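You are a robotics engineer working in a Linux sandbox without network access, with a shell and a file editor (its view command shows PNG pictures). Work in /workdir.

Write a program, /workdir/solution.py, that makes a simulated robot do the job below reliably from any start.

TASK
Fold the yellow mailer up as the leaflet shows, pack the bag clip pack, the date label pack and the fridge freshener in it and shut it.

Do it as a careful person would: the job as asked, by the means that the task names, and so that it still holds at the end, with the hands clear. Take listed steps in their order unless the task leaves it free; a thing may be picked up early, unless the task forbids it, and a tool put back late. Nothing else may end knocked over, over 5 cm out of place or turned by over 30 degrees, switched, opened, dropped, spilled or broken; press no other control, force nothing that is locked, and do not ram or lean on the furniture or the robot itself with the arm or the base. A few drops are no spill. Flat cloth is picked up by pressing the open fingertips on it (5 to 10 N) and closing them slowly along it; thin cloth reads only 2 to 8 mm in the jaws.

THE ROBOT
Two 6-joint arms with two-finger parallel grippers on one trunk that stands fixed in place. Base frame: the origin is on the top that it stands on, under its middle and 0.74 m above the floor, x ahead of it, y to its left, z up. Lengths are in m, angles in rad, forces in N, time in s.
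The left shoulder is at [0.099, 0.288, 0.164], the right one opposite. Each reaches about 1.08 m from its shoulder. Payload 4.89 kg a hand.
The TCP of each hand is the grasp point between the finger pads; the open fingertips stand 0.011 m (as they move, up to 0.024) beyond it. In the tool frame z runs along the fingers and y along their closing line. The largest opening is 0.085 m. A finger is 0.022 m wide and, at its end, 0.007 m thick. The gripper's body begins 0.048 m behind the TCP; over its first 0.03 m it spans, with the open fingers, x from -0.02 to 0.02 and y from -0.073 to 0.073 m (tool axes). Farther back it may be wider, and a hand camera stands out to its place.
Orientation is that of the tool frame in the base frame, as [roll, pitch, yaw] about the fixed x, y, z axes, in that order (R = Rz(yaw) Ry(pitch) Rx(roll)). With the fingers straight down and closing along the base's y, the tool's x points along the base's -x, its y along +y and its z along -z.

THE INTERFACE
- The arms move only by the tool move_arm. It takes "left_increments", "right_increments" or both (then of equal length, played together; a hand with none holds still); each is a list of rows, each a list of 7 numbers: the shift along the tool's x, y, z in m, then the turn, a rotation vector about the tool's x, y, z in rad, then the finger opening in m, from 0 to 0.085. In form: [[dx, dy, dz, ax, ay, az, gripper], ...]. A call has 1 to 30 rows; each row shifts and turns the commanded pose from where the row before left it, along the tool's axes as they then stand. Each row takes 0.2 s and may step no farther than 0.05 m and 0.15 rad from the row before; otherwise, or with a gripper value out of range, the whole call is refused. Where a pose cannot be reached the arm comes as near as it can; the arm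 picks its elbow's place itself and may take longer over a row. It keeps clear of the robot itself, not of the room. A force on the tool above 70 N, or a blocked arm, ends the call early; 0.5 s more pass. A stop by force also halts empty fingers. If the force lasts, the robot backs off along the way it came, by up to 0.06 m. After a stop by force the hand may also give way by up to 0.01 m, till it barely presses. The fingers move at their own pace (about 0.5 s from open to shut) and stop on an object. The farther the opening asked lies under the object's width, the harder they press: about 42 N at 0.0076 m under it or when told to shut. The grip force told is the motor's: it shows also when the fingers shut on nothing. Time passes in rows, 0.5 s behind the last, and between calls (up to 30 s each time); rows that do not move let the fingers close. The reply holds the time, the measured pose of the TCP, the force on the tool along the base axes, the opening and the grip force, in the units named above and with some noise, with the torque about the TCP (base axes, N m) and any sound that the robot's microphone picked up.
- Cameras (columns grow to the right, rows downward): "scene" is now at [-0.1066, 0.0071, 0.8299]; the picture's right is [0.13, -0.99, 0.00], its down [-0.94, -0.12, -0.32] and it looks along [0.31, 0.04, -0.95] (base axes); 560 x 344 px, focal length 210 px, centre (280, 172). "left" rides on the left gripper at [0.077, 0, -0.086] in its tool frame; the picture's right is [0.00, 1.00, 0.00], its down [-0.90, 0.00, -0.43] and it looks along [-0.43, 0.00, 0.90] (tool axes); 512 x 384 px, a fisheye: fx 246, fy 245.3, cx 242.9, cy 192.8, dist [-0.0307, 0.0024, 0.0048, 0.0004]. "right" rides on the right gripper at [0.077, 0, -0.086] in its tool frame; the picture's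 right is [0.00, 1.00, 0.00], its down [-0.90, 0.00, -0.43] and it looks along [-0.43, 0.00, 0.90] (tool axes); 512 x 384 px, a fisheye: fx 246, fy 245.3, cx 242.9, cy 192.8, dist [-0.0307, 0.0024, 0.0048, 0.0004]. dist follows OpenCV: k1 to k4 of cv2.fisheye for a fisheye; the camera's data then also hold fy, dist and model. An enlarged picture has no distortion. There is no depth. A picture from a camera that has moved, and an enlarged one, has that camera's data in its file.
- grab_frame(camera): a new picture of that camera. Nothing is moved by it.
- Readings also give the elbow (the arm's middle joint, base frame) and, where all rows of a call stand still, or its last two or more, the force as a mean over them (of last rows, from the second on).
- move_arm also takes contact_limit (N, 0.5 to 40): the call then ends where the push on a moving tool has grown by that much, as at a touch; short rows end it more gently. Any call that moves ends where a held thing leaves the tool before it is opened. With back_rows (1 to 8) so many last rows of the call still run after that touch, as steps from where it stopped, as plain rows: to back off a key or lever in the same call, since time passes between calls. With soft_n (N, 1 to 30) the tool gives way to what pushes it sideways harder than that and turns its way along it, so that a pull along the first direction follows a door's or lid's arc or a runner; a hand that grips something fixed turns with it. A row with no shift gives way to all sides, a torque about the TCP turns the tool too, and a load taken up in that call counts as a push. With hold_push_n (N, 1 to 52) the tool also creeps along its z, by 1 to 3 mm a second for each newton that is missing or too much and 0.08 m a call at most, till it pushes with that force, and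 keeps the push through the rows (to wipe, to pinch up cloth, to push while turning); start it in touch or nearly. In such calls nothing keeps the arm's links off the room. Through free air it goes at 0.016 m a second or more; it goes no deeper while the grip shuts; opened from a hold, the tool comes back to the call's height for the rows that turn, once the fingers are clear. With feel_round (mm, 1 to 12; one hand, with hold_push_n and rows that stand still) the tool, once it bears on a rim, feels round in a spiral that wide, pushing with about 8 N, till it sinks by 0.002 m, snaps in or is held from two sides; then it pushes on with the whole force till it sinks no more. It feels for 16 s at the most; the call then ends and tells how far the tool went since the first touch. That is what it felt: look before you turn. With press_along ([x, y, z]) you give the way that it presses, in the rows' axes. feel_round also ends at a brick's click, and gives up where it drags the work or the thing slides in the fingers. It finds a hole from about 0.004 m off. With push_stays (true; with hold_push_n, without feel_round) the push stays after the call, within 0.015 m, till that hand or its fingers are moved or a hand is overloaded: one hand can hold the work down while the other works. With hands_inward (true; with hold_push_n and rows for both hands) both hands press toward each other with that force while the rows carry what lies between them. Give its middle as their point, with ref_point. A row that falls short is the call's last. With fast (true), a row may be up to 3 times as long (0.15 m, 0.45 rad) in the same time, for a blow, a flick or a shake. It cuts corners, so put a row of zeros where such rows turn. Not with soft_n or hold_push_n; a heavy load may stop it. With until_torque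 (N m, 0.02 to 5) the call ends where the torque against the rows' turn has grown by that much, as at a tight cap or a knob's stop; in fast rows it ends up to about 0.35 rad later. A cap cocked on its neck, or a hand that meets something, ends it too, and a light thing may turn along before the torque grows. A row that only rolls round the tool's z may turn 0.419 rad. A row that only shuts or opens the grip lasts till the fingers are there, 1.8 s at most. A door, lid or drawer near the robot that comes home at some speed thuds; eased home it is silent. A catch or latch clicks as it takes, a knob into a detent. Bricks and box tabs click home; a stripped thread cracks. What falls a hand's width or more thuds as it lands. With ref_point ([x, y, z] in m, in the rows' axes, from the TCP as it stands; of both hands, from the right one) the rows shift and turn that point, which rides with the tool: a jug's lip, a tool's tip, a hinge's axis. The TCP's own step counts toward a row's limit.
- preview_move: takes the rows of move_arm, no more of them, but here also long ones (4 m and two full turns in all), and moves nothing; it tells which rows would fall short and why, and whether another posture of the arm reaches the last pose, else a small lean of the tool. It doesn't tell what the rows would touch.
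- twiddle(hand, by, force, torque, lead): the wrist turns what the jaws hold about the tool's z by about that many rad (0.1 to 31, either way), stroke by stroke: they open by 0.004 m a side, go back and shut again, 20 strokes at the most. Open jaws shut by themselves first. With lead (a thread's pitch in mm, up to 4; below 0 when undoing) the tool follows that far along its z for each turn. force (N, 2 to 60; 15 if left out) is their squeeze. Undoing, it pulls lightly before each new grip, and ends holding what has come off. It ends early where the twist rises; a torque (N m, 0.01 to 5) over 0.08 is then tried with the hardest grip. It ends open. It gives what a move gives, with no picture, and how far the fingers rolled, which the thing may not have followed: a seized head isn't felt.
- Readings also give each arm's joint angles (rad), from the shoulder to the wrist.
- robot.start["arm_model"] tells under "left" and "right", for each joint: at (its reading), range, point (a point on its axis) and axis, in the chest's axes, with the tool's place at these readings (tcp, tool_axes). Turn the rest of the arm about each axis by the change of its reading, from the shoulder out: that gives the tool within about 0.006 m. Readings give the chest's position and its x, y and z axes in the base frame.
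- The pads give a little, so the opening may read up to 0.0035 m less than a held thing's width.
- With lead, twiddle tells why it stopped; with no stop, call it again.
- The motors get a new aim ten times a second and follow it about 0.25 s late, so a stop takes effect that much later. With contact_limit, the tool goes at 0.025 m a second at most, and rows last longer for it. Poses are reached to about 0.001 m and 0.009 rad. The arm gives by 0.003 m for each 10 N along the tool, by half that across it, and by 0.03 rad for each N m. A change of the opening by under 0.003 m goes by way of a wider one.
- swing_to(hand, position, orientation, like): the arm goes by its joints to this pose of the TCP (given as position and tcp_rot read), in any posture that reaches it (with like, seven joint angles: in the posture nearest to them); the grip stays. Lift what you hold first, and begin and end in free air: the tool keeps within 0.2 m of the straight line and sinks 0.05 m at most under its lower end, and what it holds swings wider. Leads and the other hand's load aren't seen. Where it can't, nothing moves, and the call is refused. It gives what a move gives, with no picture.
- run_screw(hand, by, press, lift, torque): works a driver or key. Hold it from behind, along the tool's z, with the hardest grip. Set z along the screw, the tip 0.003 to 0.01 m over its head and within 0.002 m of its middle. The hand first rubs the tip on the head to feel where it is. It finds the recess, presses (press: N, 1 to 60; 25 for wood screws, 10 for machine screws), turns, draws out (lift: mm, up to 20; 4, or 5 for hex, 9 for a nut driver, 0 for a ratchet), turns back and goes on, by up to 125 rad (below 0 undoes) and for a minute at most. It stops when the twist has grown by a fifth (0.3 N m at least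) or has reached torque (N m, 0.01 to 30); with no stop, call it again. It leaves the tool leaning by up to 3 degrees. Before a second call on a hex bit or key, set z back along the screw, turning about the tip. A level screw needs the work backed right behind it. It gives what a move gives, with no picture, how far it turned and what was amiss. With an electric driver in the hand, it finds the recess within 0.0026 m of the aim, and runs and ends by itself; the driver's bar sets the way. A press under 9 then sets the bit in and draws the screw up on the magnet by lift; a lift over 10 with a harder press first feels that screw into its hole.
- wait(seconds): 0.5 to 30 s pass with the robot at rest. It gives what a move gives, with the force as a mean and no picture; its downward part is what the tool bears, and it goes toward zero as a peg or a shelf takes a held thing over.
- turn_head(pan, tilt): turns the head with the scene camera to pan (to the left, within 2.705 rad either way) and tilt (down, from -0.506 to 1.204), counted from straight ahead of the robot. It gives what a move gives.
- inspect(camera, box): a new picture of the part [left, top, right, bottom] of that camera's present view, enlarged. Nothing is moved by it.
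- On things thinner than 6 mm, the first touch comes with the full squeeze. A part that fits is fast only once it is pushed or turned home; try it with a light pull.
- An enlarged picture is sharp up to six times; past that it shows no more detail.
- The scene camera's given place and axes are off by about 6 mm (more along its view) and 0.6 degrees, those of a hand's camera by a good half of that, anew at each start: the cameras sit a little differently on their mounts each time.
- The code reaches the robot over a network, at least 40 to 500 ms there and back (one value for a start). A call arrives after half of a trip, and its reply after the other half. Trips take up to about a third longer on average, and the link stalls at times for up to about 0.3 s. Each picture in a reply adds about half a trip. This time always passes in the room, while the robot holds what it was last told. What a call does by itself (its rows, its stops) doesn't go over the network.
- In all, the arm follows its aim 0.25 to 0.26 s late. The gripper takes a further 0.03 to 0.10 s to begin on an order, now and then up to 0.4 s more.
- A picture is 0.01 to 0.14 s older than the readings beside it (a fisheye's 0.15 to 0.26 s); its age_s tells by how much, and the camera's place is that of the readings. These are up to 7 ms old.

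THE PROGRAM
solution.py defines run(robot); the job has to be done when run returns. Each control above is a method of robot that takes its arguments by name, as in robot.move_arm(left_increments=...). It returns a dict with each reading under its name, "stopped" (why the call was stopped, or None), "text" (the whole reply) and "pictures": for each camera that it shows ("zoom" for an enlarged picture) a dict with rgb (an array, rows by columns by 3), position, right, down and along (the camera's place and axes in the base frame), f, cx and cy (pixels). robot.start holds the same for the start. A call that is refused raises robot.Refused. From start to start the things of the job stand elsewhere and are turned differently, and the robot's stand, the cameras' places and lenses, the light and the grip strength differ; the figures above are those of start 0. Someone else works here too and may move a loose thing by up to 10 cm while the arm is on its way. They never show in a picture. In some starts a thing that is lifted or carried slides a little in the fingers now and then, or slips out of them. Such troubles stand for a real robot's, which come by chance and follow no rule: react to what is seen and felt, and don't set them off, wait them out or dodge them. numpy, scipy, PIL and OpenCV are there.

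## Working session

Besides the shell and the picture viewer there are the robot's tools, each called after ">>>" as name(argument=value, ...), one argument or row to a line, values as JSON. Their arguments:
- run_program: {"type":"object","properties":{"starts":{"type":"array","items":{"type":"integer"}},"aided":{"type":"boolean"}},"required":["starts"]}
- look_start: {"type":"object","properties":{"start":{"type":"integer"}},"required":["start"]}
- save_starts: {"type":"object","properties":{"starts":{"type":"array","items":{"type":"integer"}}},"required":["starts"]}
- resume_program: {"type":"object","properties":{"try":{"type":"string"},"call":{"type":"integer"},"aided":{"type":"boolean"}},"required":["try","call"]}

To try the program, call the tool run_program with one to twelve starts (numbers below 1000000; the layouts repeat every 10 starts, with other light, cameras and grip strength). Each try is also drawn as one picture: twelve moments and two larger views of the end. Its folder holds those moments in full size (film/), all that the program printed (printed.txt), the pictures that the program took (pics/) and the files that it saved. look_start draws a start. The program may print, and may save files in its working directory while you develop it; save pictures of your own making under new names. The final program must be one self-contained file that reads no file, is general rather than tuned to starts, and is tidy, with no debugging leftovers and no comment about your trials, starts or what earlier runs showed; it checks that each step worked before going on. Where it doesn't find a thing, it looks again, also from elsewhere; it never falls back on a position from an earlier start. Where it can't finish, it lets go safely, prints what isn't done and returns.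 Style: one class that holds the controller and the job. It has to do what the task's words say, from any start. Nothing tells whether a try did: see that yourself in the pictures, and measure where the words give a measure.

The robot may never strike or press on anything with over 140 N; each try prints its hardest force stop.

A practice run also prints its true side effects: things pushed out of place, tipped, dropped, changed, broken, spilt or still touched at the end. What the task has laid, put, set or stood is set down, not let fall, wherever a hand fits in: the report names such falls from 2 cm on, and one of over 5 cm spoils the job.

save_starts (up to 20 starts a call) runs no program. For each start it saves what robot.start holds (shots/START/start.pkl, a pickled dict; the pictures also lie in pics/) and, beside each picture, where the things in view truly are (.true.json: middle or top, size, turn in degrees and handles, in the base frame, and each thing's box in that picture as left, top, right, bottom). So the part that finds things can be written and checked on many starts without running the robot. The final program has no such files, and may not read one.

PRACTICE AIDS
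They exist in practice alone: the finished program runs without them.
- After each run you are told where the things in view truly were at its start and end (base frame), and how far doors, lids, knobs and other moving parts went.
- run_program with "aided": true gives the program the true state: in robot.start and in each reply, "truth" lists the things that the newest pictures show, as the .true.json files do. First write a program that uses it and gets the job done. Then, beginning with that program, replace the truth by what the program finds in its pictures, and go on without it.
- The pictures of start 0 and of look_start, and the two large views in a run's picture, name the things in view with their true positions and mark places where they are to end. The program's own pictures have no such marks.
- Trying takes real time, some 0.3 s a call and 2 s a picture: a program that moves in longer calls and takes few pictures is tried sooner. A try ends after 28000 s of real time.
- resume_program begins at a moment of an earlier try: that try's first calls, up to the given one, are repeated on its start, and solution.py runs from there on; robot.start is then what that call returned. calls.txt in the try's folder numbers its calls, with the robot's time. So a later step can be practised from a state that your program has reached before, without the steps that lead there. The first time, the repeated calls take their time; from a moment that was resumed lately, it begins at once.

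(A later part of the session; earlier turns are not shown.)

```bash
cd /workdir && cat src/30_fold.py src/40_sides.py
```

```text
    # ---- Holding the mailer down ----

    def on_top(self, point, tool, opening=0.0):
        """The tips resting on a level face, round this point of the mailer."""
        rise = PAD[0] * abs(tool[2, 0]) + (PAD[1] + opening / 2) * abs(tool[2, 1])
        return self.at(point + rise * UP + (opening > 0) * tips_short(opening) * tool[:, 2], tool, opening)

    def press(self, hand, pose, newtons=26):
        """From just above it, press the tips on a spot."""
        tip, tool, opening = pose
        depth = min(newtons, 26) / STIFFNESS
        self.go(hand, *[(tip + height * UP, tool, opening) for height in (0.012, 0.004, 0.0, -0.5 * depth, -depth)])
        self.bear_down(hand, newtons)

    def bear_down(self, hand, newtons):
        for _ in range(4):
            missing = newtons - self.force(hand)[2]
            if missing < 0.15 * newtons:
                return
            self.go(hand, self.shifted(hand, -UP * min(0.005, 1.1 * missing / STIFFNESS)))
        if self.force(hand)[2] < 0.5 * newtons:
            raise Failed(f"the {self.real(hand)} hand finds nothing to press on")

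    def release(self, hand, rise=0.03):
        """Lift the tips off; open ones have been spread by the push and so are told to open a little."""
        opening = self.opening[hand] and min(0.085, self.reply[hand + "_gripper_width"] + 0.005)
        tip, tool = self.measured(hand)
        self.move({hand: [(tip + 0.002 * UP, tool, opening)]})
        self.go(hand, self.shifted(hand, rise * UP))

    def best_path(self, hand, options, other):
        """Of several ways to do a step, given in the mailer's axes, the one with the most room."""
        paths = [[self.at(*pose) for pose in path] for path in options]
        return max(paths, key=lambda path: self.room_for(hand, path[::3] + path[-1:], self.arm(OTHER[hand], other)))

    def hold_and_approach(self, holder, hold, start, newtons=26):
        """Hold the mailer with one hand, with the other one ready to begin."""
        if self.force(holder)[2] > 10 and np.linalg.norm((self.measured(holder)[0] - hold[0])[:2]) < 0.012:
            self.travel(OTHER[holder], start)
            return self.bear_down(holder, newtons)
        for hand in HANDS:
            if self.force(hand)[2] > 5:
                self.release(hand)
        self.approach({holder: (hold[0] + 0.03 * UP, *hold[1:]), OTHER[holder]: start})
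        self.confirm()
        self.press(holder, hold, newtons)

    def follow(self, hand, path, **options):
        self.go(hand, *[self.at(*pose) for pose in path], **options)

    def draw_back(self):
        """Let go of the card and take the hands up, the one last that holds it down."""
        for hand in sorted(HANDS, key=lambda hand: self.force(hand)[2] > 5):
            if self.carried == hand:
                self.put_back(hand)
            if self.opening[hand] < 0.02 and self.reply[hand + "_gripper_width"] > 0.0015:
                self.move({hand: [self.shifted(hand, 0, 0.045)]})
            if self.force(hand)[2] > 5:
                self.release(hand)
            if self.aim[hand][0][2] < 0.16:
                self.move({hand: [self.backed(self.shifted(hand, 0), max(0.04, 0.13 - self.aim[hand][0][2]))]}, step=0.015)

    def lean_on(self, hand, out, newtons, most):
        """Creep inward till the fingers push with this force; an edge has to be met within most."""
        tip, tool = self.aim[hand]
        for _ in range(4):
            self.go(hand, *[self.shifted(hand, 0)] * 9, hold_push_n=newtons, press_along=tool.T @ -out)
            if (tip - self.aim[hand][0]) @ out > most:
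                break
            if self.force(hand) @ out > newtons - 2.5:
                return
        raise Failed("the fingers missed the edge of the card")

    def scoop(self, hand, hold, hinge, out, length, top, cameras):
        """Take a flat panel's edge up by the friction of a pad, so that it stays a little off the table."""
        frame = turn(UP, self.place[2])
        angles, outward = np.linspace(0.06 / length, top, int(top * length / 0.9) + 2), frame @ out
        ways = [[pad_on_edge(hinge, out, angle, length, leaning(out, 6, camera)) for angle in angles] for camera in cameras]
        tip, tool, opening = self.best_path(hand, ways, hold)[0]
        self.hold_and_approach(OTHER[hand], hold, (tip + 0.005 * outward + 0.035 * UP, tool, opening), 32)
        self.go(hand, *[(tip + 0.005 * outward + height * UP, tool, opening) for height in (0.012, 0.004, 0.001, -0.001)])
        for _ in range(4):
            if not 1.5 < self.force(hand)[2] < 5 and self.measured(hand)[0][2] > tip[2] - 0.005:
                self.go(hand, self.shifted(hand, UP * (self.force(hand)[2] - 3.5) / 2500))
        self.lean_on(hand, outward, 12, 0.016)
        off = self.aim[hand][0] - tip
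        for low, high in zip(angles, angles[1:]):
            shares = np.linspace(0, 1, 11)[1:] ** 1.5 if low == angles[0] else np.array([0.12, 0.3, 0.55, 0.8, 1.0])
            poses = [self.at(*pad_on_edge(hinge, out, angle, length, frame.T @ tool)) for angle in low + shares * (high - low)]
            self.go(hand, *[(at + off, tool, opening) for at, _, _ in poses])
            if self.force(hand) @ outward < 1.8:
                break
            radial = np.cos(np.radians(high)) * outward + np.sin(np.radians(high)) * UP
            off = off + 0.00015 * (self.force(hand) @ radial - 11) * outward
        self.go(hand, self.shifted(hand, 0.008 * outward), self.shifted(hand, 0.025 * outward + 0.02 * UP))

    def free_edge(self, panel, point, hinge, out):
        """Angle and distance from a crease to the underside of a free edge, as the card now stands."""
        rotation, shift = panel_frames((0, 0, 0), self.creases)[panel]
        chord = rotation @ point + shift - hinge - CARD / 2 * UP
        return np.degrees(np.arctan2(chord[2], chord @ out)), np.hypot(chord[2], chord @ out)

    def edge_height(self, panel, point):
        return outer_face(self.creases, panel, *point[:2])[0][2]

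    def under_edge(self, hinge, out, angle, length, tool):
        """How far the tips can reach past an edge and still clear the table."""
        room = on_edge(hinge, out, angle, length, tool)[2] - PAD[0] * abs(tool[2, 0]) - 0.002
        if room < 0.003:
            raise Failed("the card lies too flat for a finger to get under it")
        return min(0.022, room / -tool[2, 2])

    # ---- Front and back walls ----

    def work_line(self):
        """Where across the blank the left hand fits in between the mast and its own base."""
        return max(0.026, self.place[1] - 0.123)

    def hold_floor(self):
        return self.on_top(np.array([self.work_line() + 0.004, 0.034, CARD]), leaning(unit(X + Y), 25, unit(X + Y)))

    def scoop_end(self, end):
        """Lift the edge of the front wall (end -1) or of the tuck flap (end 1) off the table."""
        length, top = (WALL, 48) if end < 0 else (FLAP_END - LID, 39)
        self.loose = ("front",) if end < 0 else ("lid", "flap")
        self.scoop("left", self.hold_floor(), np.array([self.work_line(), -HALF_Y if end < 0 else LID, 0]), end * Y, length, top, (X, -X))
        self.creases.update({"front": 20} if end < 0 else {"lid": 8})
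        self.locate()

    def hold_side(self):
        return self.on_top(np.array([0.205, 0, CARD]), leaning(X, 12, X), 0.062)

    def overhangs(self):
        return self.at(FLAP_END * Y, np.eye(3))[0][0] > self.table[1] + 0.04

    def raise_back(self):
        """Swing back wall, lid and flap up by the flap's edge, without sliding on it, so that the lid stays straight."""
        hinge, outward = np.array([0.055, HALF_Y, 0]), turn(UP, self.place[2]) @ Y
        start, length = self.free_edge("flap", FLAP_END * Y, hinge, Y)

        behind = self.walls[1] - self.at(FLAP_END * Y, np.eye(3))[0][0]

        def tool(angle):
            return leaning(Y, 40 if self.overhangs() else np.interp(angle, (28, 70), (np.interp(behind, (0.07, 0.13), (-3, 8)), 35)), -Y)

        overlap = 0.025 if self.overhangs() else self.under_edge(hinge, Y, start, length, tool(start))
        first = self.at(on_edge(hinge, Y, start, length, tool(start), overlap), tool(start))
        self.hold_and_approach("right", self.hold_side(), self.backed((first[0] + 0.01 * outward, *first[1:]), 0.05))
        self.loose = ("back", "lid", "flap")
        self.go("left", *[self.backed((first[0] + 0.01 * outward, *first[1:]), back) for back in (0.008, 0)])
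        if self.overhangs():
            self.go("left", first)
        else:
            self.lean_on("left", outward, 5, 0.03)
        off = self.aim["left"][0] - first[0]
        poses = [self.at(on_edge(hinge, Y, angle, length + np.interp(angle - start, (0, 8, 40), (0, -0.0015, 0.002)), tool(angle), overlap), tool(angle))
                 for angle in start + (58 - start) * np.linspace(0, 1, 26)[1:] ** 1.3]
        self.go("left", *[(tip + off, *rest) for tip, *rest in poses])
        self.check("rising", "left")
        radius = length - overlap + 0.003
        self.follow("left", [(on_panel(hinge, Y, angle, radius + 0.00006 * (angle - 60), tool(angle)), tool(angle)) for angle in range(64, 137, 6)])
        self.check("up", "left")
        self.follow("left", [(on_panel(hinge, Y, angle, radius, tool(angle)), tool(angle)) for angle in range(124, 63, -12)] +
                    [(on_panel(hinge, Y, 56, length + 0.03, tool(90)), tool(90))])
        self.creases["back"] = 62
        self.locate()
        self.expect(self.creases["back"] > 40, "the back wall has not come up")

    def fold_back(self):
        hinge, start = np.array([0.08, HALF_Y, 0]), self.creases["back"]
        angles = [start - 10, *np.linspace(start, 124, 8), *np.linspace(128, OVERFOLD["back"], 9), OVERFOLD["back"]]
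        tools = [leaning(Y, np.interp(angle, (70, 140), (46, 30)), Y) for angle in angles]
        poses = [self.at(on_wall(hinge, Y, angle, tool), tool) for angle, tool in zip(angles, tools)]
        self.hold_and_approach("right", self.hold_side(), self.backed(poses[0], 0.05), 34)
        self.loose = ("back", "lid", "flap")
        self.go("left", *poses, step=0.02)
        self.check("over", "left")
        self.go("left", *poses[-4::-2], poses[0], self.backed(poses[0], 0.05), step=0.025)
        self.creases.update({"back": 76, ("back ear", 1): -6, ("back ear", -1): -6})
        self.locate()
        self.expect(self.creases["back"] > 62, "the back wall does not stay up")

    def fold_front(self):
        hinge, tool = np.array([self.work_line(), -HALF_Y, 0]), leaning(-Y, 28, -Y)
        start = self.creases["front"]
        overlap = min(0.014, self.under_edge(hinge, -Y, start, WALL, tool))
        first = on_edge(hinge, -Y, start, WALL, tool, overlap) - 0.012 * Y
        self.hold_and_approach("right", self.hold_floor(), self.at(first + 0.04 * UP, tool), 30)
        self.loose = ("front",)
        self.creases.update({"front": 82, ("front ear", 1): -19, ("front ear", -1): -19})
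        rising = [(on_edge(hinge, -Y, angle, WALL - 0.002, tool, overlap), tool) for angle in np.arange(start, 60, 8)]
        angles = (*range(65, 125, 10), *np.linspace(126, OVERFOLD["front"], 11), OVERFOLD["front"])
        over = [(on_wall(hinge, -Y, angle, tool), tool) for angle in angles]
        self.follow("left", [(first, tool)] + rising + over, step=0.012)
        self.check("over", "left")
        self.follow("left", over[-4::-2] + over[:1] + [(over[0][0] + 0.06 * UP, tool)], step=0.02)
        self.locate()
        self.expect(self.creases["front"] > 70, "the front wall does not stay up")

    def front_wall(self):
        self.bring_to(FOR_WALLS)
        if self.creases["front"] < 14:
            self.scoop_end(-1)
        if self.creases["front"] < 78:
            self.fold_front()

    def back_wall(self):
        self.bring_to(FOR_WALLS)
        if self.creases["back"] < 40:
            if not self.overhangs() and self.edge_height("flap", FLAP_END * Y) < 0.012:
                self.scoop_end(1)
            self.raise_back()
        self.fold_back()

    # ---- Moving the box by one of its walls ----

    def box_room(self, hand, grip, route):
        """The room that an arm has while it leads the box along a route with this grip."""
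        here, rooms = self.place, []
        for self.place in route:
            pose = self.at(*grip)
            room = self.room_for(hand, [pose], self.arm(OTHER[hand], self.rest_poses(OTHER[hand])[0]))
            if room > -1:
                room = min(room, point_gap(tuple(part[:9] for part in self.arm(hand, pose)), self.obstacles()))
            rooms.append(room)
        self.place = here
        return min(rooms)

    def squeeze(self, hand, thickness):
        """Shut the fingers, all in one go so that they press with their whole force, on a wall this thick."""
        self.go(hand, self.shifted(hand, 0, 0.0))
        if not -0.0022 < self.reply[hand + "_gripper_width"] - thickness < 0.002:
            raise Failed("the fingers missed the wall")

    def pinch_front(self, hand, grip, look=False):
        """Take the front wall between the fingers from above, which stands it upright."""
        tip, tool, _ = self.at(grip[0] - 0.012 * Y, grip[1])
        self.travel(hand, (tip + 0.055 * UP, tool, 0.05))
        if look:
            self.confirm()
        self.go(hand, *[(tip + height * UP, tool, 0.05) for height in (0.04, 0.025, 0.01, 0)], self.at(*grip, 0.035))
        self.squeeze(hand, CARD)
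        self.creases["front"] = 82

    def lead(self, hand, grip, goal):
        """Slide the box, held by a wall, to another place."""
        poses = []
        for self.place in route_between(self.place, goal):
            poses.append(self.at(*grip[:2]))
        self.go(hand, *poses, poses[-1])

    def unpinch(self, hand):
        self.go(hand, self.shifted(hand, 0, 0.035))
        self.go(hand, self.shifted(hand, 0.065 * UP), step=0.025)

    def shift_box(self, goal):
        route = route_between(self.place, goal)
        grips = [(hand, (np.array([x, -HALF_Y, 0.045]), axes(-UP, camera)))
                 for hand in HANDS for x in (0.05, -0.05) for camera in (X, -X)]
        hand, grip = max(grips, key=lambda each: self.box_room(*each, route[[0, len(route) // 2, -1]]))
        self.draw_back()
        self.make_way(hand)
        self.pinch_front(hand, grip, look=True)
        self.lead(hand, grip, goal)
        self.unpinch(hand)

    def bring_to(self, goal, slack=0.012):
        """Get the mailer to a place, by whatever part of it can be held by now."""
        self.place[2] = goal[2] + (self.place[2] - goal[2] + 180) % 360 - 180
        if np.abs((self.place - goal) / (slack, slack, 400 * slack)).max() < 1:
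            return
        if self.creases["front"] > 55:
            self.shift_box(goal)
        else:
            self.draw_back()
            return self.slide_blank()
        self.locate()

    # ---- Ears and side walls ----

    def side_hold(self, side):
        """For the first side the other hand presses the floor down; for the second, the first side."""
        return self.on_top(np.array([-0.055, 0, CARD]), leaning(-Y, 4, -Y), 0.05) if side > 0 else self.hold_rim(1)

    def fold_ear(self, side, end):
        hand, wall = HANDS[side > 0], "back" if end > 0 else "front"
        path = [self.at(*pose) for pose in ear_path(side, end, self.creases[wall], 156)]
        self.hold_and_approach(OTHER[hand], self.side_hold(side), self.backed(path[0], 0.04))
        self.loose = (ear := (wall + " ear", side),)
        self.go(hand, *path, path[-1], step=0.014)
        self.check("ear", hand)
        self.go(hand, *path[-3:12:-2], path[12], self.backed(path[12], 0.09), step=0.02)
        self.creases[ear] = 80
        self.locate()
        self.expect(self.creases[ear] > 74, "an ear does not stay in")

    def scoop_side(self, side):
        self.loose = (("outer", side), ("inner", side))
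        self.scoop(HANDS[side > 0], self.side_hold(side), np.array([side * 0.18, 0, 0]), side * X, SIDE_END - 0.18, 50, (-Y,))
        self.creases["inner", side] = 15
        self.locate()

    def raise_side(self, side):
        """Stand the inner wall up, pinch it, and lift the outer wall by it."""
        hand, out, hinge = HANDS[side > 0], side * X, np.array([side * 0.18, 0, 0])
        start, length = self.free_edge(("inner", side), SIDE_END * out, hinge, out)
        tool, outward = leaning(out, 10, -Y), turn(UP, self.place[2]) @ out
        overlap = min(0.016, self.under_edge(hinge, out, start, length, tool))
        first = self.at(*pad_on_edge(hinge, out, start, length, tool, 0.06, overlap))
        self.hold_and_approach(OTHER[hand], self.side_hold(side), self.backed((first[0] + 0.008 * outward, *first[1:]), 0.04))
        self.loose = (("outer", side), ("inner", side))
        self.go(hand, *[self.backed((first[0] + 0.008 * outward, *first[1:]), back) for back in (0.008, 0)])
        self.lean_on(hand, outward, 5, 0.025)
        off = self.aim[hand][0] - first[0]
        poses = [self.at(*pad_on_edge(hinge, out, angle, length, tool, 0.06, np.interp(angle, (45, 80), (overlap, 0.03))))
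                 for angle in start + (80 - start) * np.linspace(0, 1, 20)[1:] ** 1.3]

        def pinched(angle, lean, opening=0.0):
            a, tool = np.radians(angle), leaning(out, lean, -Y)
            crease = HALF_X * out + (WALL_TOP - HALF_X + 0.003) * (np.cos(a) * out + np.sin(a) * UP) + CARD / 2 * UP
            return self.at(crease - 0.043 * tool[:, 2], tool, opening)

        self.go(hand, *[(tip + off, *rest) for tip, *rest in poses], pinched(0, 10, 0.04), pinched(0, 10, 0.03))
        self.check("standing", hand)
        self.squeeze(hand, CARD)
        self.go(hand, *[pinched(angle, np.interp(angle, (0, 75), (10, -12))) for angle in range(5, 76, 5)], step=0.012)
        self.check("up", hand)
        self.go(hand, pinched(60, 0), pinched(45, 10))
        self.go(hand, self.shifted(hand, 0, 0.06))
        self.go(hand, self.backed(self.shifted(hand, 0.015 * outward), 0.05))
        self.creases.update({("outer", side): 36, ("inner", side): 29})
        self.locate()
        self.expect(self.creases["outer", side] > 22, "a side wall has not come up")

    def roll_side(self, side):
        """Stand a side wall up and roll its inner wall over till it nearly meets the ears."""
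        hand, start = HANDS[side > 0], self.creases["outer", side]
        path = [self.at(*pose) for pose in (reroll_path(side, start - 5) if self.creases["inner", side] > 48 else roll_path(side, start - 10))]
        self.hold_and_approach(OTHER[hand], self.side_hold(side), self.backed(path[0], 0.05))
        self.loose = (("outer", side), ("inner", side))
        self.go(hand, *path[:-5], step=0.012)
        self.go(hand, *path[-5:], path[-1], step=0.006)
        self.check("rolled", hand)
        self.creases.update({("outer", side): 88, ("top", side): 16, ("inner", side): 108, ("front ear", side): 90, ("back ear", side): 90})

    def hold_back_wall(self, hand):
        """From the side, pinch the back wall and its open ear, which stands the wall upright."""
        out = X if hand == "right" else -X
        tip, tool = 0.091 * out + (0, HALF_Y, 0.028), leaning(out, 55, out)
        wide = self.at(tip + 0.014 * Y, tool, 0.065)
        self.travel(hand, self.backed(wide, 0.085))
        self.go(hand, wide, self.at(tip, tool, 0.04), step=0.02)
        self.squeeze(hand, CARD)
        self.creases["back"] = 88

    @staticmethod
    def side_grip(side, lean, height):
        return np.array([side * 0.0995, 0, height]), turn(X, lean) @ axes(-UP, -Y)

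    def lock_side(self, side):
        """Pinch the rolled wall flat, then slide down it till the palm presses its top and the tabs click home."""
        hand = HANDS[side > 0]
        tip, tool = self.side_grip(side, 18, 0.036)
        self.go(hand, self.at(tip - side * 0.0135 * X + 0.006 * UP, tool, 0.042), self.at(tip - side * 0.0065 * X, tool, 0.036), step=0.006)
        clicks = self.clicks
        for lean in (18, 10, 24):
            self.go(hand, self.shifted(hand, 0, 0.0))
            self.go(hand, self.at(tip, tool))
            self.check("shut", hand)
            self.go(hand, self.at(tip, tool, 0.014))
            self.go(hand, self.at(*self.side_grip(side, lean, 0.016), 0.014), step=0.006)
            self.go(hand, self.shifted(hand, 0, DOUBLE_WALL - 0.001))
            for _ in range(9):
                if self.clicks >= clicks + 2 or self.force(hand)[2] > 42:
                    break
                self.go(hand, *[self.shifted(hand, -0.0035 * UP)] * 2)
            self.check("pressed", hand)
            self.go(hand, self.shifted(hand, 0.003 * UP), self.shifted(hand, 0.006 * UP, 0.016))
            self.go(hand, self.at(tip, tool, 0.016), step=0.008)
            if self.clicks >= clicks + 2:
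                break
        self.go(hand, self.shifted(hand, 0, 0.045))
        self.go(hand, self.backed(self.shifted(hand, 0), 0.07), step=0.025)
        self.draw_back()
        self.creases.update({("outer", side): 90, ("top", side): 79, ("inner", side): 101, "front": 83, "back": 83})
        self.loose = (("outer", side),)
        self.locate()
        if self.creases["outer", side] < 82:
            self.creases.update({("top", side): 42, ("inner", side): 72})
            raise Failed("the tabs of a side wall did not click home")
        self.creases["outer", side] = 90
        self.locked.append(side)

    def bend_lid_back(self, hand):
        """Bend the lid back a little, out of the way of the hands."""
        hinge, tool = np.array([-0.05, HALF_Y, WALL]), leaning(-Y, 30, -Y)
        path = [self.at(on_panel(hinge, -Y, angle, 0.085, tool), tool) for angle in (55, 70, 85, 100, 115, 130, 140, 140)]
        self.hold_and_approach(OTHER[hand], self.hold_rim(1), path[0])
        self.loose = ("lid", "flap")
        self.go(hand, *path[1:], step=0.02)
        self.check("lid back", hand)
        self.go(hand, *path[-3:1:-1])
        self.creases["lid"] = -15
        self.locate()
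        self.expect(self.creases["back"] + self.creases["lid"] < 80, "the lid does not stay back")

    def side_wall(self, side):
        """Ears in, outer wall up, inner wall rolled in till its tabs click."""
        if side < 0 and self.creases["back"] + self.creases["lid"] > 80 and self.creases["outer", side] < 22:
            self.bend_lid_back("left")
        self.bring_to(FOR_RIGHT if side > 0 else FOR_LEFT)
        for end, ear in ((1, "back ear"), (-1, "front ear")):
            if self.creases[ear, side] < 74:
                self.fold_ear(side, end)
        if self.creases["outer", side] < 22:
            if self.edge_height(("inner", side), SIDE_END * side * X) < 0.012:
                self.scoop_side(side)
            self.raise_side(side)
        self.roll_side(side)
        if side > 0:
            # The wall's top only clears the ears while front and back wall stand upright; later the first side sees to that.
            self.release("left", 0.1)
            self.pinch_front("left", (np.array([-0.04, -HALF_Y, 0.045]), axes(-UP, -X)))
            self.unpinch("left")
            self.hold_back_wall("left")
        self.lock_side(side)
```

```bash
cd /workdir && cat src/20_packs.py src/50_lid.py src/60_job.py
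```

```text
    # ---- Taking up and setting down a pack ----

    @staticmethod
    def grasp_pose(name, place, style, base=0.0):
        """The hand round a pack that lies at this place and height. style: camera's end, lean along and across."""
        end, along, across = style
        tool = turn(UP, place[2]) @ turn(X, across) @ leaning(X, along, end * X)
        width = PACKS[name][1]
        low = 0.003 + PAD[0] * abs(np.sin(np.radians(along))) + width / 2 * abs(np.sin(np.radians(across)))
        return np.array([place[0], place[1], base + low]) + tips_short(width) * tool[:, 2], tool, width + 0.022

    @staticmethod
    def backed(pose, distance):
        return pose[0] - distance * pose[1][:, 2], pose[1], pose[2]

    def rest_poses(self, hand):
        """Where a hand can wait; the first is the usual one."""
        side = 1 if hand == "left" else -1
        spots = ((0.36, 0.40, 0.38), (0.20, 0.78, 0.45), (-0.05, 0.80, 0.45), (0.35, 0.05, 0.42), (0.10, 0.10, 0.42))
        return [(np.array([x, side * y, z]), axes(-UP, unit((0.06 - x, side * (0.42 - y), 0))), self.opening[hand])
                for x, y, z in spots]

    def room_at(self, hand, poses):
        """The room on these poses with the other hand waiting at the best place, and that place."""
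        best = (-1.0, None)
        for wait in self.rest_poses(OTHER[hand]):
            room = self.room_for(hand, poses, self.arm(OTHER[hand], wait))
            if room > best[0]:
                best = (room, wait)
            if room > 0.012:
                break
        return best

    def grasp_room(self, hand, name, place, style):
        pose = self.grasp_pose(name, place, style)
        others = [pack_points(*pack) for pack in self.packs.items() if pack[0] != name]
        room, wait = self.room_at(hand, [pose, self.backed(pose, 0.06)])
        if others and room > -1:
            room = min(room, point_gap(self.arm(hand, pose), np.concatenate(others)))
        return room, wait

    def holds(self, hand, name):
        return abs(self.reply[hand + "_gripper_width"] + 0.001 - PACKS[name][1]) < 0.005

    def take(self, hand, name, style):
        """Pick a pack up from the table. Returns whether the hand has it."""
        place = self.packs[name]
        self.make_way(hand, self.grasp_room(hand, name, place, style)[1])
        self.travel(hand, self.backed(self.grasp_pose(name, place, style), 0.06))
        if not self.look_at_pack(hand, name) or np.abs((self.packs[name] - place) / (0.02, 0.02, 20)).max() > 1:
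            return False
        pose = self.grasp_pose(name, self.packs[name], style)
        self.go(hand, self.backed(pose, 0.035), self.backed(pose, 0.024), step=0.02)
        if self.move({hand: [pose]}, contact_limit=8) and self.measured(hand)[0][2] > pose[0][2] + 0.005:
            self.go(hand, self.backed(pose, 0.06))
            return False
        self.go(hand, self.shifted(hand, 0, PACKS[name][1] - 0.008))
        if self.holds(hand, name):
            self.carried = hand
            self.move({hand: [self.shifted(hand, 0.045 * UP)]}, step=0.015)
        if self.holds(hand, name):
            self.taken = (name, self.packs.pop(name), pose)
            return True
        self.carried = None
        self.go(hand, self.shifted(hand, 0, pose[2]))
        self.go(hand, self.backed(pose, 0.06))
        return False

    def set_down(self, hand, name, pose, spread=0.022, rise=0.05):
        """Lower the pack in the hand till it lies at this pose, let go and draw back."""
        tip, tool, squeeze = pose[0], pose[1], self.opening[hand]
        self.move({hand: [(tip + 0.022 * UP, tool, squeeze)] * 2}, step=0.012)
        if self.holds(hand, name):
            self.move({hand: [(tip - 0.008 * UP, tool, squeeze)]}, step=0.003, contact_limit=4)
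        done = self.holds(hand, name) and abs(self.measured(hand)[0][2] - tip[2]) < 0.0075
        self.carried = None
        self.go(hand, self.shifted(hand, 0, PACKS[name][1] + spread))
        self.move({hand: [self.shifted(hand, rise * UP)]}, step=0.02)
        return done

    def put_back(self, hand):
        name, place, pose = self.taken
        if self.carry(hand, name, pose[0] + 0.045 * UP, pose[1]) and self.set_down(hand, name, pose):
            self.packs[name] = place

    def detour(self, hand, spot):
        """How awkward a spot is for a hand: across the middle, or where it found no way before."""
        across = spot[1] if hand == "right" else -spot[1]
        return max(0, 3.5 * across + 0.2) + 0.4 * sum(own == hand and np.linalg.norm((tip - spot)[:2]) < 0.1 for own, tip in self.dead_ends)

    def grasps(self, name, place, leans=(0,), least=0.008):
        """Each (hand, style) that can take a pack at this place, the roomiest and most upright first."""
        if nearest(pack_points(name, place), BASES) < 0.145:
            return []
        found = []
        for hand in [hand for hand in HANDS if self.detour(hand, place) < 1]:
            for style in [(end, along, 0) for end in (1, -1) for along in leans]:
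                room = self.grasp_room(hand, name, place, style)[0]
                if room > least:
                    worth = min(room, 0.025) - 0.0003 * abs(style[1]) - 0.03 * self.detour(hand, place)
                    found.append((worth, hand, style))
        return [grasp[1:] for grasp in sorted(found, reverse=True)]

    def free_spots(self, name):
        """Spots on the table that are clear of the other packs and the fixed things, the nearest first."""
        near, far, right, left = self.table
        taken = np.concatenate([pack_points(*pack) for pack in self.packs.items() if pack[0] != name] + [self.room])
        spots = [np.array([x, y, 0]) for x in np.arange(near + 0.06, far - 0.06, 0.025) for y in np.arange(right + 0.08, left - 0.08, 0.025)]
        spots = [spot for spot in spots if nearest(spot[None], taken) > 0.10 and np.hypot(*spot[:2]) > 0.115
                 and nearest(spot[None], BASES) > 0.19]
        return sorted(spots, key=lambda spot: np.linalg.norm(spot[:2] - self.packs[name][:2]))

    def parking(self, name, keep_free):
        """A hand, a grasp and a place for putting a pack aside, or None."""
        spots = [spot for spot in self.free_spots(name) if nearest(spot[None], keep_free) > 0.08]
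        for hand, style in self.grasps(name, self.packs[name], (0, 15, -15, 30, -30)):
            waiting = self.arm(OTHER[hand], self.grasp_room(hand, name, self.packs[name], style)[1])
            for spot in sorted(spots, key=lambda spot: np.linalg.norm((spot - self.packs[name])[:2]) + 0.3 * self.detour(hand, spot)):
                for goal in [spot + (0, 0, angle) for angle in range(0, 360, 45)]:
                    if all(self.room_for(hand, [self.grasp_pose(name, goal, way, height)], waiting) > 0.015
                           for way in (style, (style[0], 0, 0)) for height in (0, 0.05)):
                        return hand, style, goal
        return None

    def drag_pack(self, name, keep_free):
        """With a fingertip on it, slide a pack that no hand gets round to a spot where one does."""
        place, height = self.packs[name], PACKS[name][2]
        points = pack_points(name, place)
        lying = np.concatenate([pack_points(*pack) for pack in self.packs.items() if pack[0] != name]
                               + [self.obstacles(lowest=0.0, packs=False)])

        def cost(spot):
            way = np.concatenate([points + (spot - place) * (share, share, 0) for share in np.linspace(0.15, 1, 10)])
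            blocked = nearest(way, lying) < 0.009 or nearest(way, BASES) < min(0.1, nearest(points, BASES)) or nearest(way, MAST[0][:1]) < 0.06
            return np.linalg.norm((spot - place)[:2]) + blocked + 0.15 * (nearest(way[-len(points):], keep_free) < 0.03)

        for spot in sorted(self.free_spots(name)[:120], key=cost):
            goal = np.array([spot[0], spot[1], place[2]])
            if np.linalg.norm((goal - place)[:2]) < 0.03 or not self.grasps(name, goal, least=0.015):
                continue
            for lean in (8, 22, 40):
                options = []
                for hand in [min(HANDS, key=lambda hand: self.detour(hand, place))]:
                    for toward in range(0, 360, 45):
                        for camera in (toward + 90, toward - 90, toward + 180):
                            tool = leaning(heading(toward), lean, heading(camera))
                            top = height + sum(half * abs(tool[2, i]) for i, half in enumerate(PAD))
                            poses = [(np.array([at[0], at[1], top + rise]), tool, 0.0) for at, rise in ((place, 0.04), (place, 0), (goal, 0), (goal, 0.04))]
                            options.append((*self.room_at(hand, poses), hand, poses))
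                room, wait, hand, poses = max(options, key=lambda option: option[0])
                if room > 0.012:
                    self.make_way(hand, wait)
                    self.travel(hand, poses[0])
                    if self.look_at_pack(hand, name) and np.linalg.norm((self.packs[name] - place)[:2]) < 0.02:
                        self.press(hand, (poses[1][0] + (self.packs[name] - place) * (1, 1, 0), *poses[1][1:]), 9)
                        self.move({hand: [self.shifted(hand, (goal - self.packs[name]) * (1, 1, 0))] * 2}, step=0.012)
                        self.release(hand, 0.05)
                        self.packs[name] = goal
                        if self.look_at_pack(hand, name):
                            return
                    self.find_packs()
                    return
        raise Failed(f"no hand can get at the {name}")

    def put_aside(self, keep_free):
        """Move the packs that lie where the blank has to go."""
        for _ in range(10):
            if len(self.packs) + len(self.packed) < len(PACKS):
                self.find_packs()
            in_the_way = [name for name, place in self.packs.items() if nearest(pack_points(name, place), keep_free) < 0.015]
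            if not in_the_way:
                return
            plans = [(name, self.parking(name, keep_free)) for name in in_the_way]
            name, plan = min(plans, key=lambda each: each[1] is None)
            if plan is None:
                self.drag_pack(name, keep_free)
                continue
            hand, style, goal = plan
            if self.take(hand, name, style):
                pose = self.grasp_pose(name, goal, style)
                if self.carry(hand, name, pose[0] + 0.045 * UP, pose[1]) and self.set_down(hand, name, pose):
                    self.packs[name] = goal
                    continue
            self.find_packs()
        raise Failed("the packs could not be put out of the blank's way")

    def carry(self, hand, name, tip, tool):
        """Take the pack in the hand to a pose. Returns whether the hand still has it."""
        try:
            self.travel(hand, (tip, tool, self.opening[hand]))
        except Failed:
            if self.holds(hand, name):
                raise
        if not self.holds(hand, name):
            self.carried = None
        return bool(self.carried)

    # ---- Sliding the flat blank ----

    def blank_route(self):
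        """A way for the blank to the place for its first folds that keeps clear of the fixed things."""
        ways = []
        for laps in (-360, 0, 360):
            goal = FOR_WALLS + (0, 0, laps)
            for middle in (None, (0.21, 0.06), (0.21, -0.02), (0.21, 0.12)):
                between = [] if middle is None else [np.array([*middle, self.place[2]]), np.array([*middle, goal[2]])]
                route = route_between(self.place, *between, goal)
                swept = np.concatenate([placed(FLAT_POINTS, place) for place in route[1::2]])
                low = self.room[self.room[:, 2] < 0.03]
                cost = len(route) + 3000 * max(0, 0.03 - nearest(low, swept) if len(low) else 0)
                cost += 15 * sum(nearest(pack_points(*pack), swept) < 0.015 for pack in self.packs.items())
                ways.append((cost, route))
        return min(ways, key=lambda way: way[0])[1]

    def stroke(self, route):
        """The poses of both hands, far apart on the blank, that take it as far as possible along its route."""
        near, far = self.table[:2]
        spots = [np.array([side * x, y, 0]) for side in (1, -1) for x, y in
                 ((0.218, 0), (0.14, 0), (0.124, -0.088), (0.124, 0.088), (0.122, 0.19), (0.06, -0.093), (0.05, 0.272),
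                  (0.06, 0.093), (0.06, 0))]
        marks = [*range(0, len(route) - 1, 3), len(route) - 1]
        reaches = {hand: [] for hand in HANDS}
        for hand in HANDS:
            away = self.arm(OTHER[hand], self.rest_poses(OTHER[hand])[2])
            for spot, tool in [(spot, leaning(heading(side), lean, -X)) for spot in spots for lean, side in ((25, 15), (22, 50), (22, -20))]:
                path, arms = [(placed(spot, place) + np.abs(tool[2, :2]) @ PAD * UP, tool, 0.0) for place in route], []
                for pose in [path[index] for index in marks]:
                    if not near + 0.02 < pose[0][0] < far - 0.02 or self.room_for(hand, [pose], away) < 0.008:
                        break
                    arms.append(self.arm(hand, pose))
                reaches[hand].append((path, arms))
        best = (0, None)
        for (left, left_arms), (right, right_arms) in [(a, b) for a in reaches["left"] for b in reaches["right"]]:
            apart, count = min(0.34, np.linalg.norm(left[0][0] - right[0][0])), 0
            if apart < 0.19 or left[0][0][1] < right[0][0][1] - 0.05:
                continue
            for index, one, two in zip(marks, left_arms, right_arms):
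                if (capsule_gaps(one, two) - OTHER_MARGIN).min() < 0.015:
                    break
                count = index + 1
            worth = (count + 3) * apart ** 2 - 0.01 * (left[0][0][2] + right[0][0][2]) / PAD[0]
            if count > 1 and worth > best[0]:
                best = (worth, {"left": left[:count], "right": right[:count]})
        if best[1] is None:
            raise Failed("the hands find no hold on the blank to slide it")
        return best[1]

    def slide_blank(self):
        """With a fingertip of each hand pressed on it, slide and turn the blank to the place for its first folds."""
        for _ in range(14):
            off = self.place - FOR_WALLS
            if np.hypot(*off[:2]) < 0.008 and abs((off[2] + 180) % 360 - 180) < 3:
                return
            route = self.blank_route()
            self.put_aside(np.concatenate([WORK_AREA] + [placed(FLAT_POINTS, place) for place in (*route[::2], FOR_WALLS)]))
            paths = self.stroke(route)

            def level(pose, height):
                return pose[0] + height * UP, pose[1], 0.0

            self.approach({hand: level(paths[hand][0], 0.035) for hand in HANDS})
            self.confirm()
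            self.go_both({hand: [level(paths[hand][0], z) for z in (0.015, 0.006, 0.002, -0.001, -0.003)] for hand in HANDS})
            depth = {hand: -0.003 - np.clip((16 - self.force(hand)[2]) / STIFFNESS, -0.002, 0.004) for hand in HANDS}
            self.move({hand: [level(pose, depth[hand]) for pose in paths[hand][:1] + paths[hand] + paths[hand][-1:]] for hand in HANDS})
            behind = sum(np.linalg.norm([pose[0] - self.measured(hand)[0] for pose in paths[hand]], axis=1) for hand in HANDS)
            self.place = route[np.argmin(behind)].copy()
            self.go_both({hand: [self.shifted(hand, 0.01 * UP), self.shifted(hand, 0.06 * UP)] for hand in HANDS})
            self.locate()
        raise Failed("the blank could not be slid to where both hands reach it")

    # ---- Packing ----

    def bring_to_middle(self):
        self.bring_to(FOR_LID - (max(0, 0.615 - self.walls[1]), 0, 0), 0.02)

    def in_mailer(self, hand, name, top):
        """Whether the camera of a hand above the mailer shows this pack in it."""
        inside = placed(grid(np.linspace(-0.085, 0.085, 35), np.linspace(-0.05, 0.05, 21), [top]), self.place)
        return (kinds_at(self.view(hand), inside) == PACK_COLOURS[name]).mean() > 0.02

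    def pack_in(self, name):
        """Lay a pack in the middle of the box, on those that lie there."""
        self.bring_to_middle()
        height = CARD + sum(PACKS[other][2] for other in self.packed)
        if name not in self.packs:
            self.find_packs()
        if not self.grasps(name, self.packs[name]):
            self.put_aside(pack_points(name, self.packs[name]))
        options = self.grasps(name, self.packs[name])
        self.expect(options, f"no hand gets round the {name}")
        hand, style = options[0]
        if not self.take(hand, name, style):
            self.find_packs()
            raise Failed(f"the {name} was not taken up")

        def pose_in_box():
            middle = self.at(0.005 * Y, np.eye(3))[0]
            turns = (-90 * style[0],) if PACKS[name][0] < 0.09 else (0, 180)
            return max((self.grasp_pose(name, (*middle[:2], self.place[2] + angle), style, height) for angle in turns),
                       key=lambda pose: self.room_at(hand, [pose])[0])

        for _ in range(3):
            pose, before = pose_in_box(), self.place
            self.make_way(hand, self.room_at(hand, [pose, self.backed(pose, 0.1)])[1])
            self.expect(self.carry(hand, name, pose[0] + (0.10 - height) * UP, pose[1]), f"the {name} has slipped out")
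            found = self.fit_place(self.mailer_views())
            self.place = found.place if found.share > 0.45 else before
            if np.abs((self.place - before) / (0.006, 0.006, 4)).max() < 1:
                break
        laid = self.set_down(hand, name, pose, 0.012, 0.11 - height)
        self.expect(laid or self.in_mailer(hand, name, height + PACKS[name][2]), f"the {name} is not in the mailer")
        self.packed.append(name)

    # ---- Shutting ----

    def hold_rim(self, side):
        tool = leaning(side * X, 20, side * X)
        return self.at(np.array([side * 0.1045, -0.014, 0.076]) + tips_short(0.05) * tool[:, 2], tool, 0.05)

    def fold_wing(self, side):
        hand = HANDS[side > 0]
        path = [self.at(*pose) for pose in wing_path(side, self.creases, 165)]
        self.hold_and_approach(OTHER[hand], self.hold_rim(-side), self.backed(path[0], 0.05), 18)
        self.loose = (("wing", side),)
        self.go(hand, *path, path[-1], step=0.014)
        self.check("wing", hand)
        self.go(hand, *path[-3:11:-2], self.backed(path[12], 0.06), step=0.02)
        self.creases["wing", side] = 90
        self.locate()
        self.expect(self.creases["wing", side] > 83, "a wing of the lid does not stay in")

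    def fold_flap(self):
        path = [self.at(*pose) for pose in flap_path(self.creases, X)]
        self.hold_and_approach("right", self.hold_rim(1), self.backed((*path[0][:2], 0.06), 0.06), 18)
        self.loose = ("flap",)
        self.go("left", (*path[0][:2], 0.06), (*path[0][:2], 0.04), step=0.02)
        self.squeeze("left", CARD)
        self.go("left", *path[1:], path[-1], step=0.01)
        self.check("flap", "left")
        self.go("left", *path[-2:7:-1])
        self.go("left", self.shifted("left", 0, 0.05))
        self.go("left", self.backed(self.shifted("left", 0), 0.06))
        self.creases["flap"] = 52
        self.locate()
        self.expect(self.creases["flap"] > 40, "the tuck flap does not stay bent")

    def lower_lid(self):
        path = [self.at(*pose) for pose in closing_path(self.creases, -X)]
        self.hold_and_approach("right", self.hold_rim(1), self.backed(path[0], 0.04), 18)
        self.loose = ("lid", "flap")
        self.go("left", *path, path[-1], step=0.01)
        self.check("closing", "left")
        self.go("left", self.shifted("left", -0.004 * UP))
        self.go("left", self.shifted("left", 0.02 * UP), self.shifted("left", 0.10 * UP), step=0.005)
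        self.release("right", 0.1)
        self.creases.update(back=90, lid=90, flap=88)
        self.loose = ("lid",)
        self.locate()
        self.expect(self.creases["back"] + self.creases["lid"] > 168, "the lid does not stay shut")

    def shut(self):
        """Wings and tuck flap bent, then the lid lowered with them inside."""
        self.locate()
        self.bring_to_middle()
        for side in (1, -1):
            if self.creases["wing", side] < 83:
                self.fold_wing(side)
        if self.creases["flap"] < 40:
            self.fold_flap()
        self.lower_lid()

    # ---- The job ----

    def lay_out(self):
        self.slide_blank()
        self.calibrate()

    def persist(self, stage, *arguments):
        """Do a stage; where a step of it goes wrong, draw back, look again and go on from what is seen."""
        for tries in range(8):
            try:
                if tries:
                    self.draw_back()
                    if stage != self.survey:
                        self.locate(trust=0.01)
                return stage(*arguments)
            except (Failed, self.robot.Refused) as trouble:
                reason = trouble
                self.note("RETRY", trouble)
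        raise Failed(reason)

    def let_go(self):
        """Let go of everything and take both hands clear."""
        for hand in HANDS:
            try:
                self.draw_back()
                self.travel(hand, self.rest_poses(hand)[0])
            except (Failed, self.robot.Refused) as trouble:
                print(f"The {self.real(hand)} hand stays where it is: {trouble}")

    def run(self):
        stages = [("finding the things", self.survey), ("laying the blank out", self.lay_out),
                  ("the front wall", self.front_wall), ("the back wall", self.back_wall),
                  ("the first side wall", self.side_wall, 1), ("the second side wall", self.side_wall, -1),
                  *[(f"packing the {name}", self.pack_in, name) for name in PACKS], ("shutting the lid", self.shut)]
        try:
            while stages:
                self.persist(*stages[0][1:])
                stages.pop(0)
            print("The mailer is folded, packed and shut.")
        except Failed as trouble:
            print(f"Not done: {', '.join(stage[0] for stage in stages)} ({trouble}).")
        self.let_go()
```

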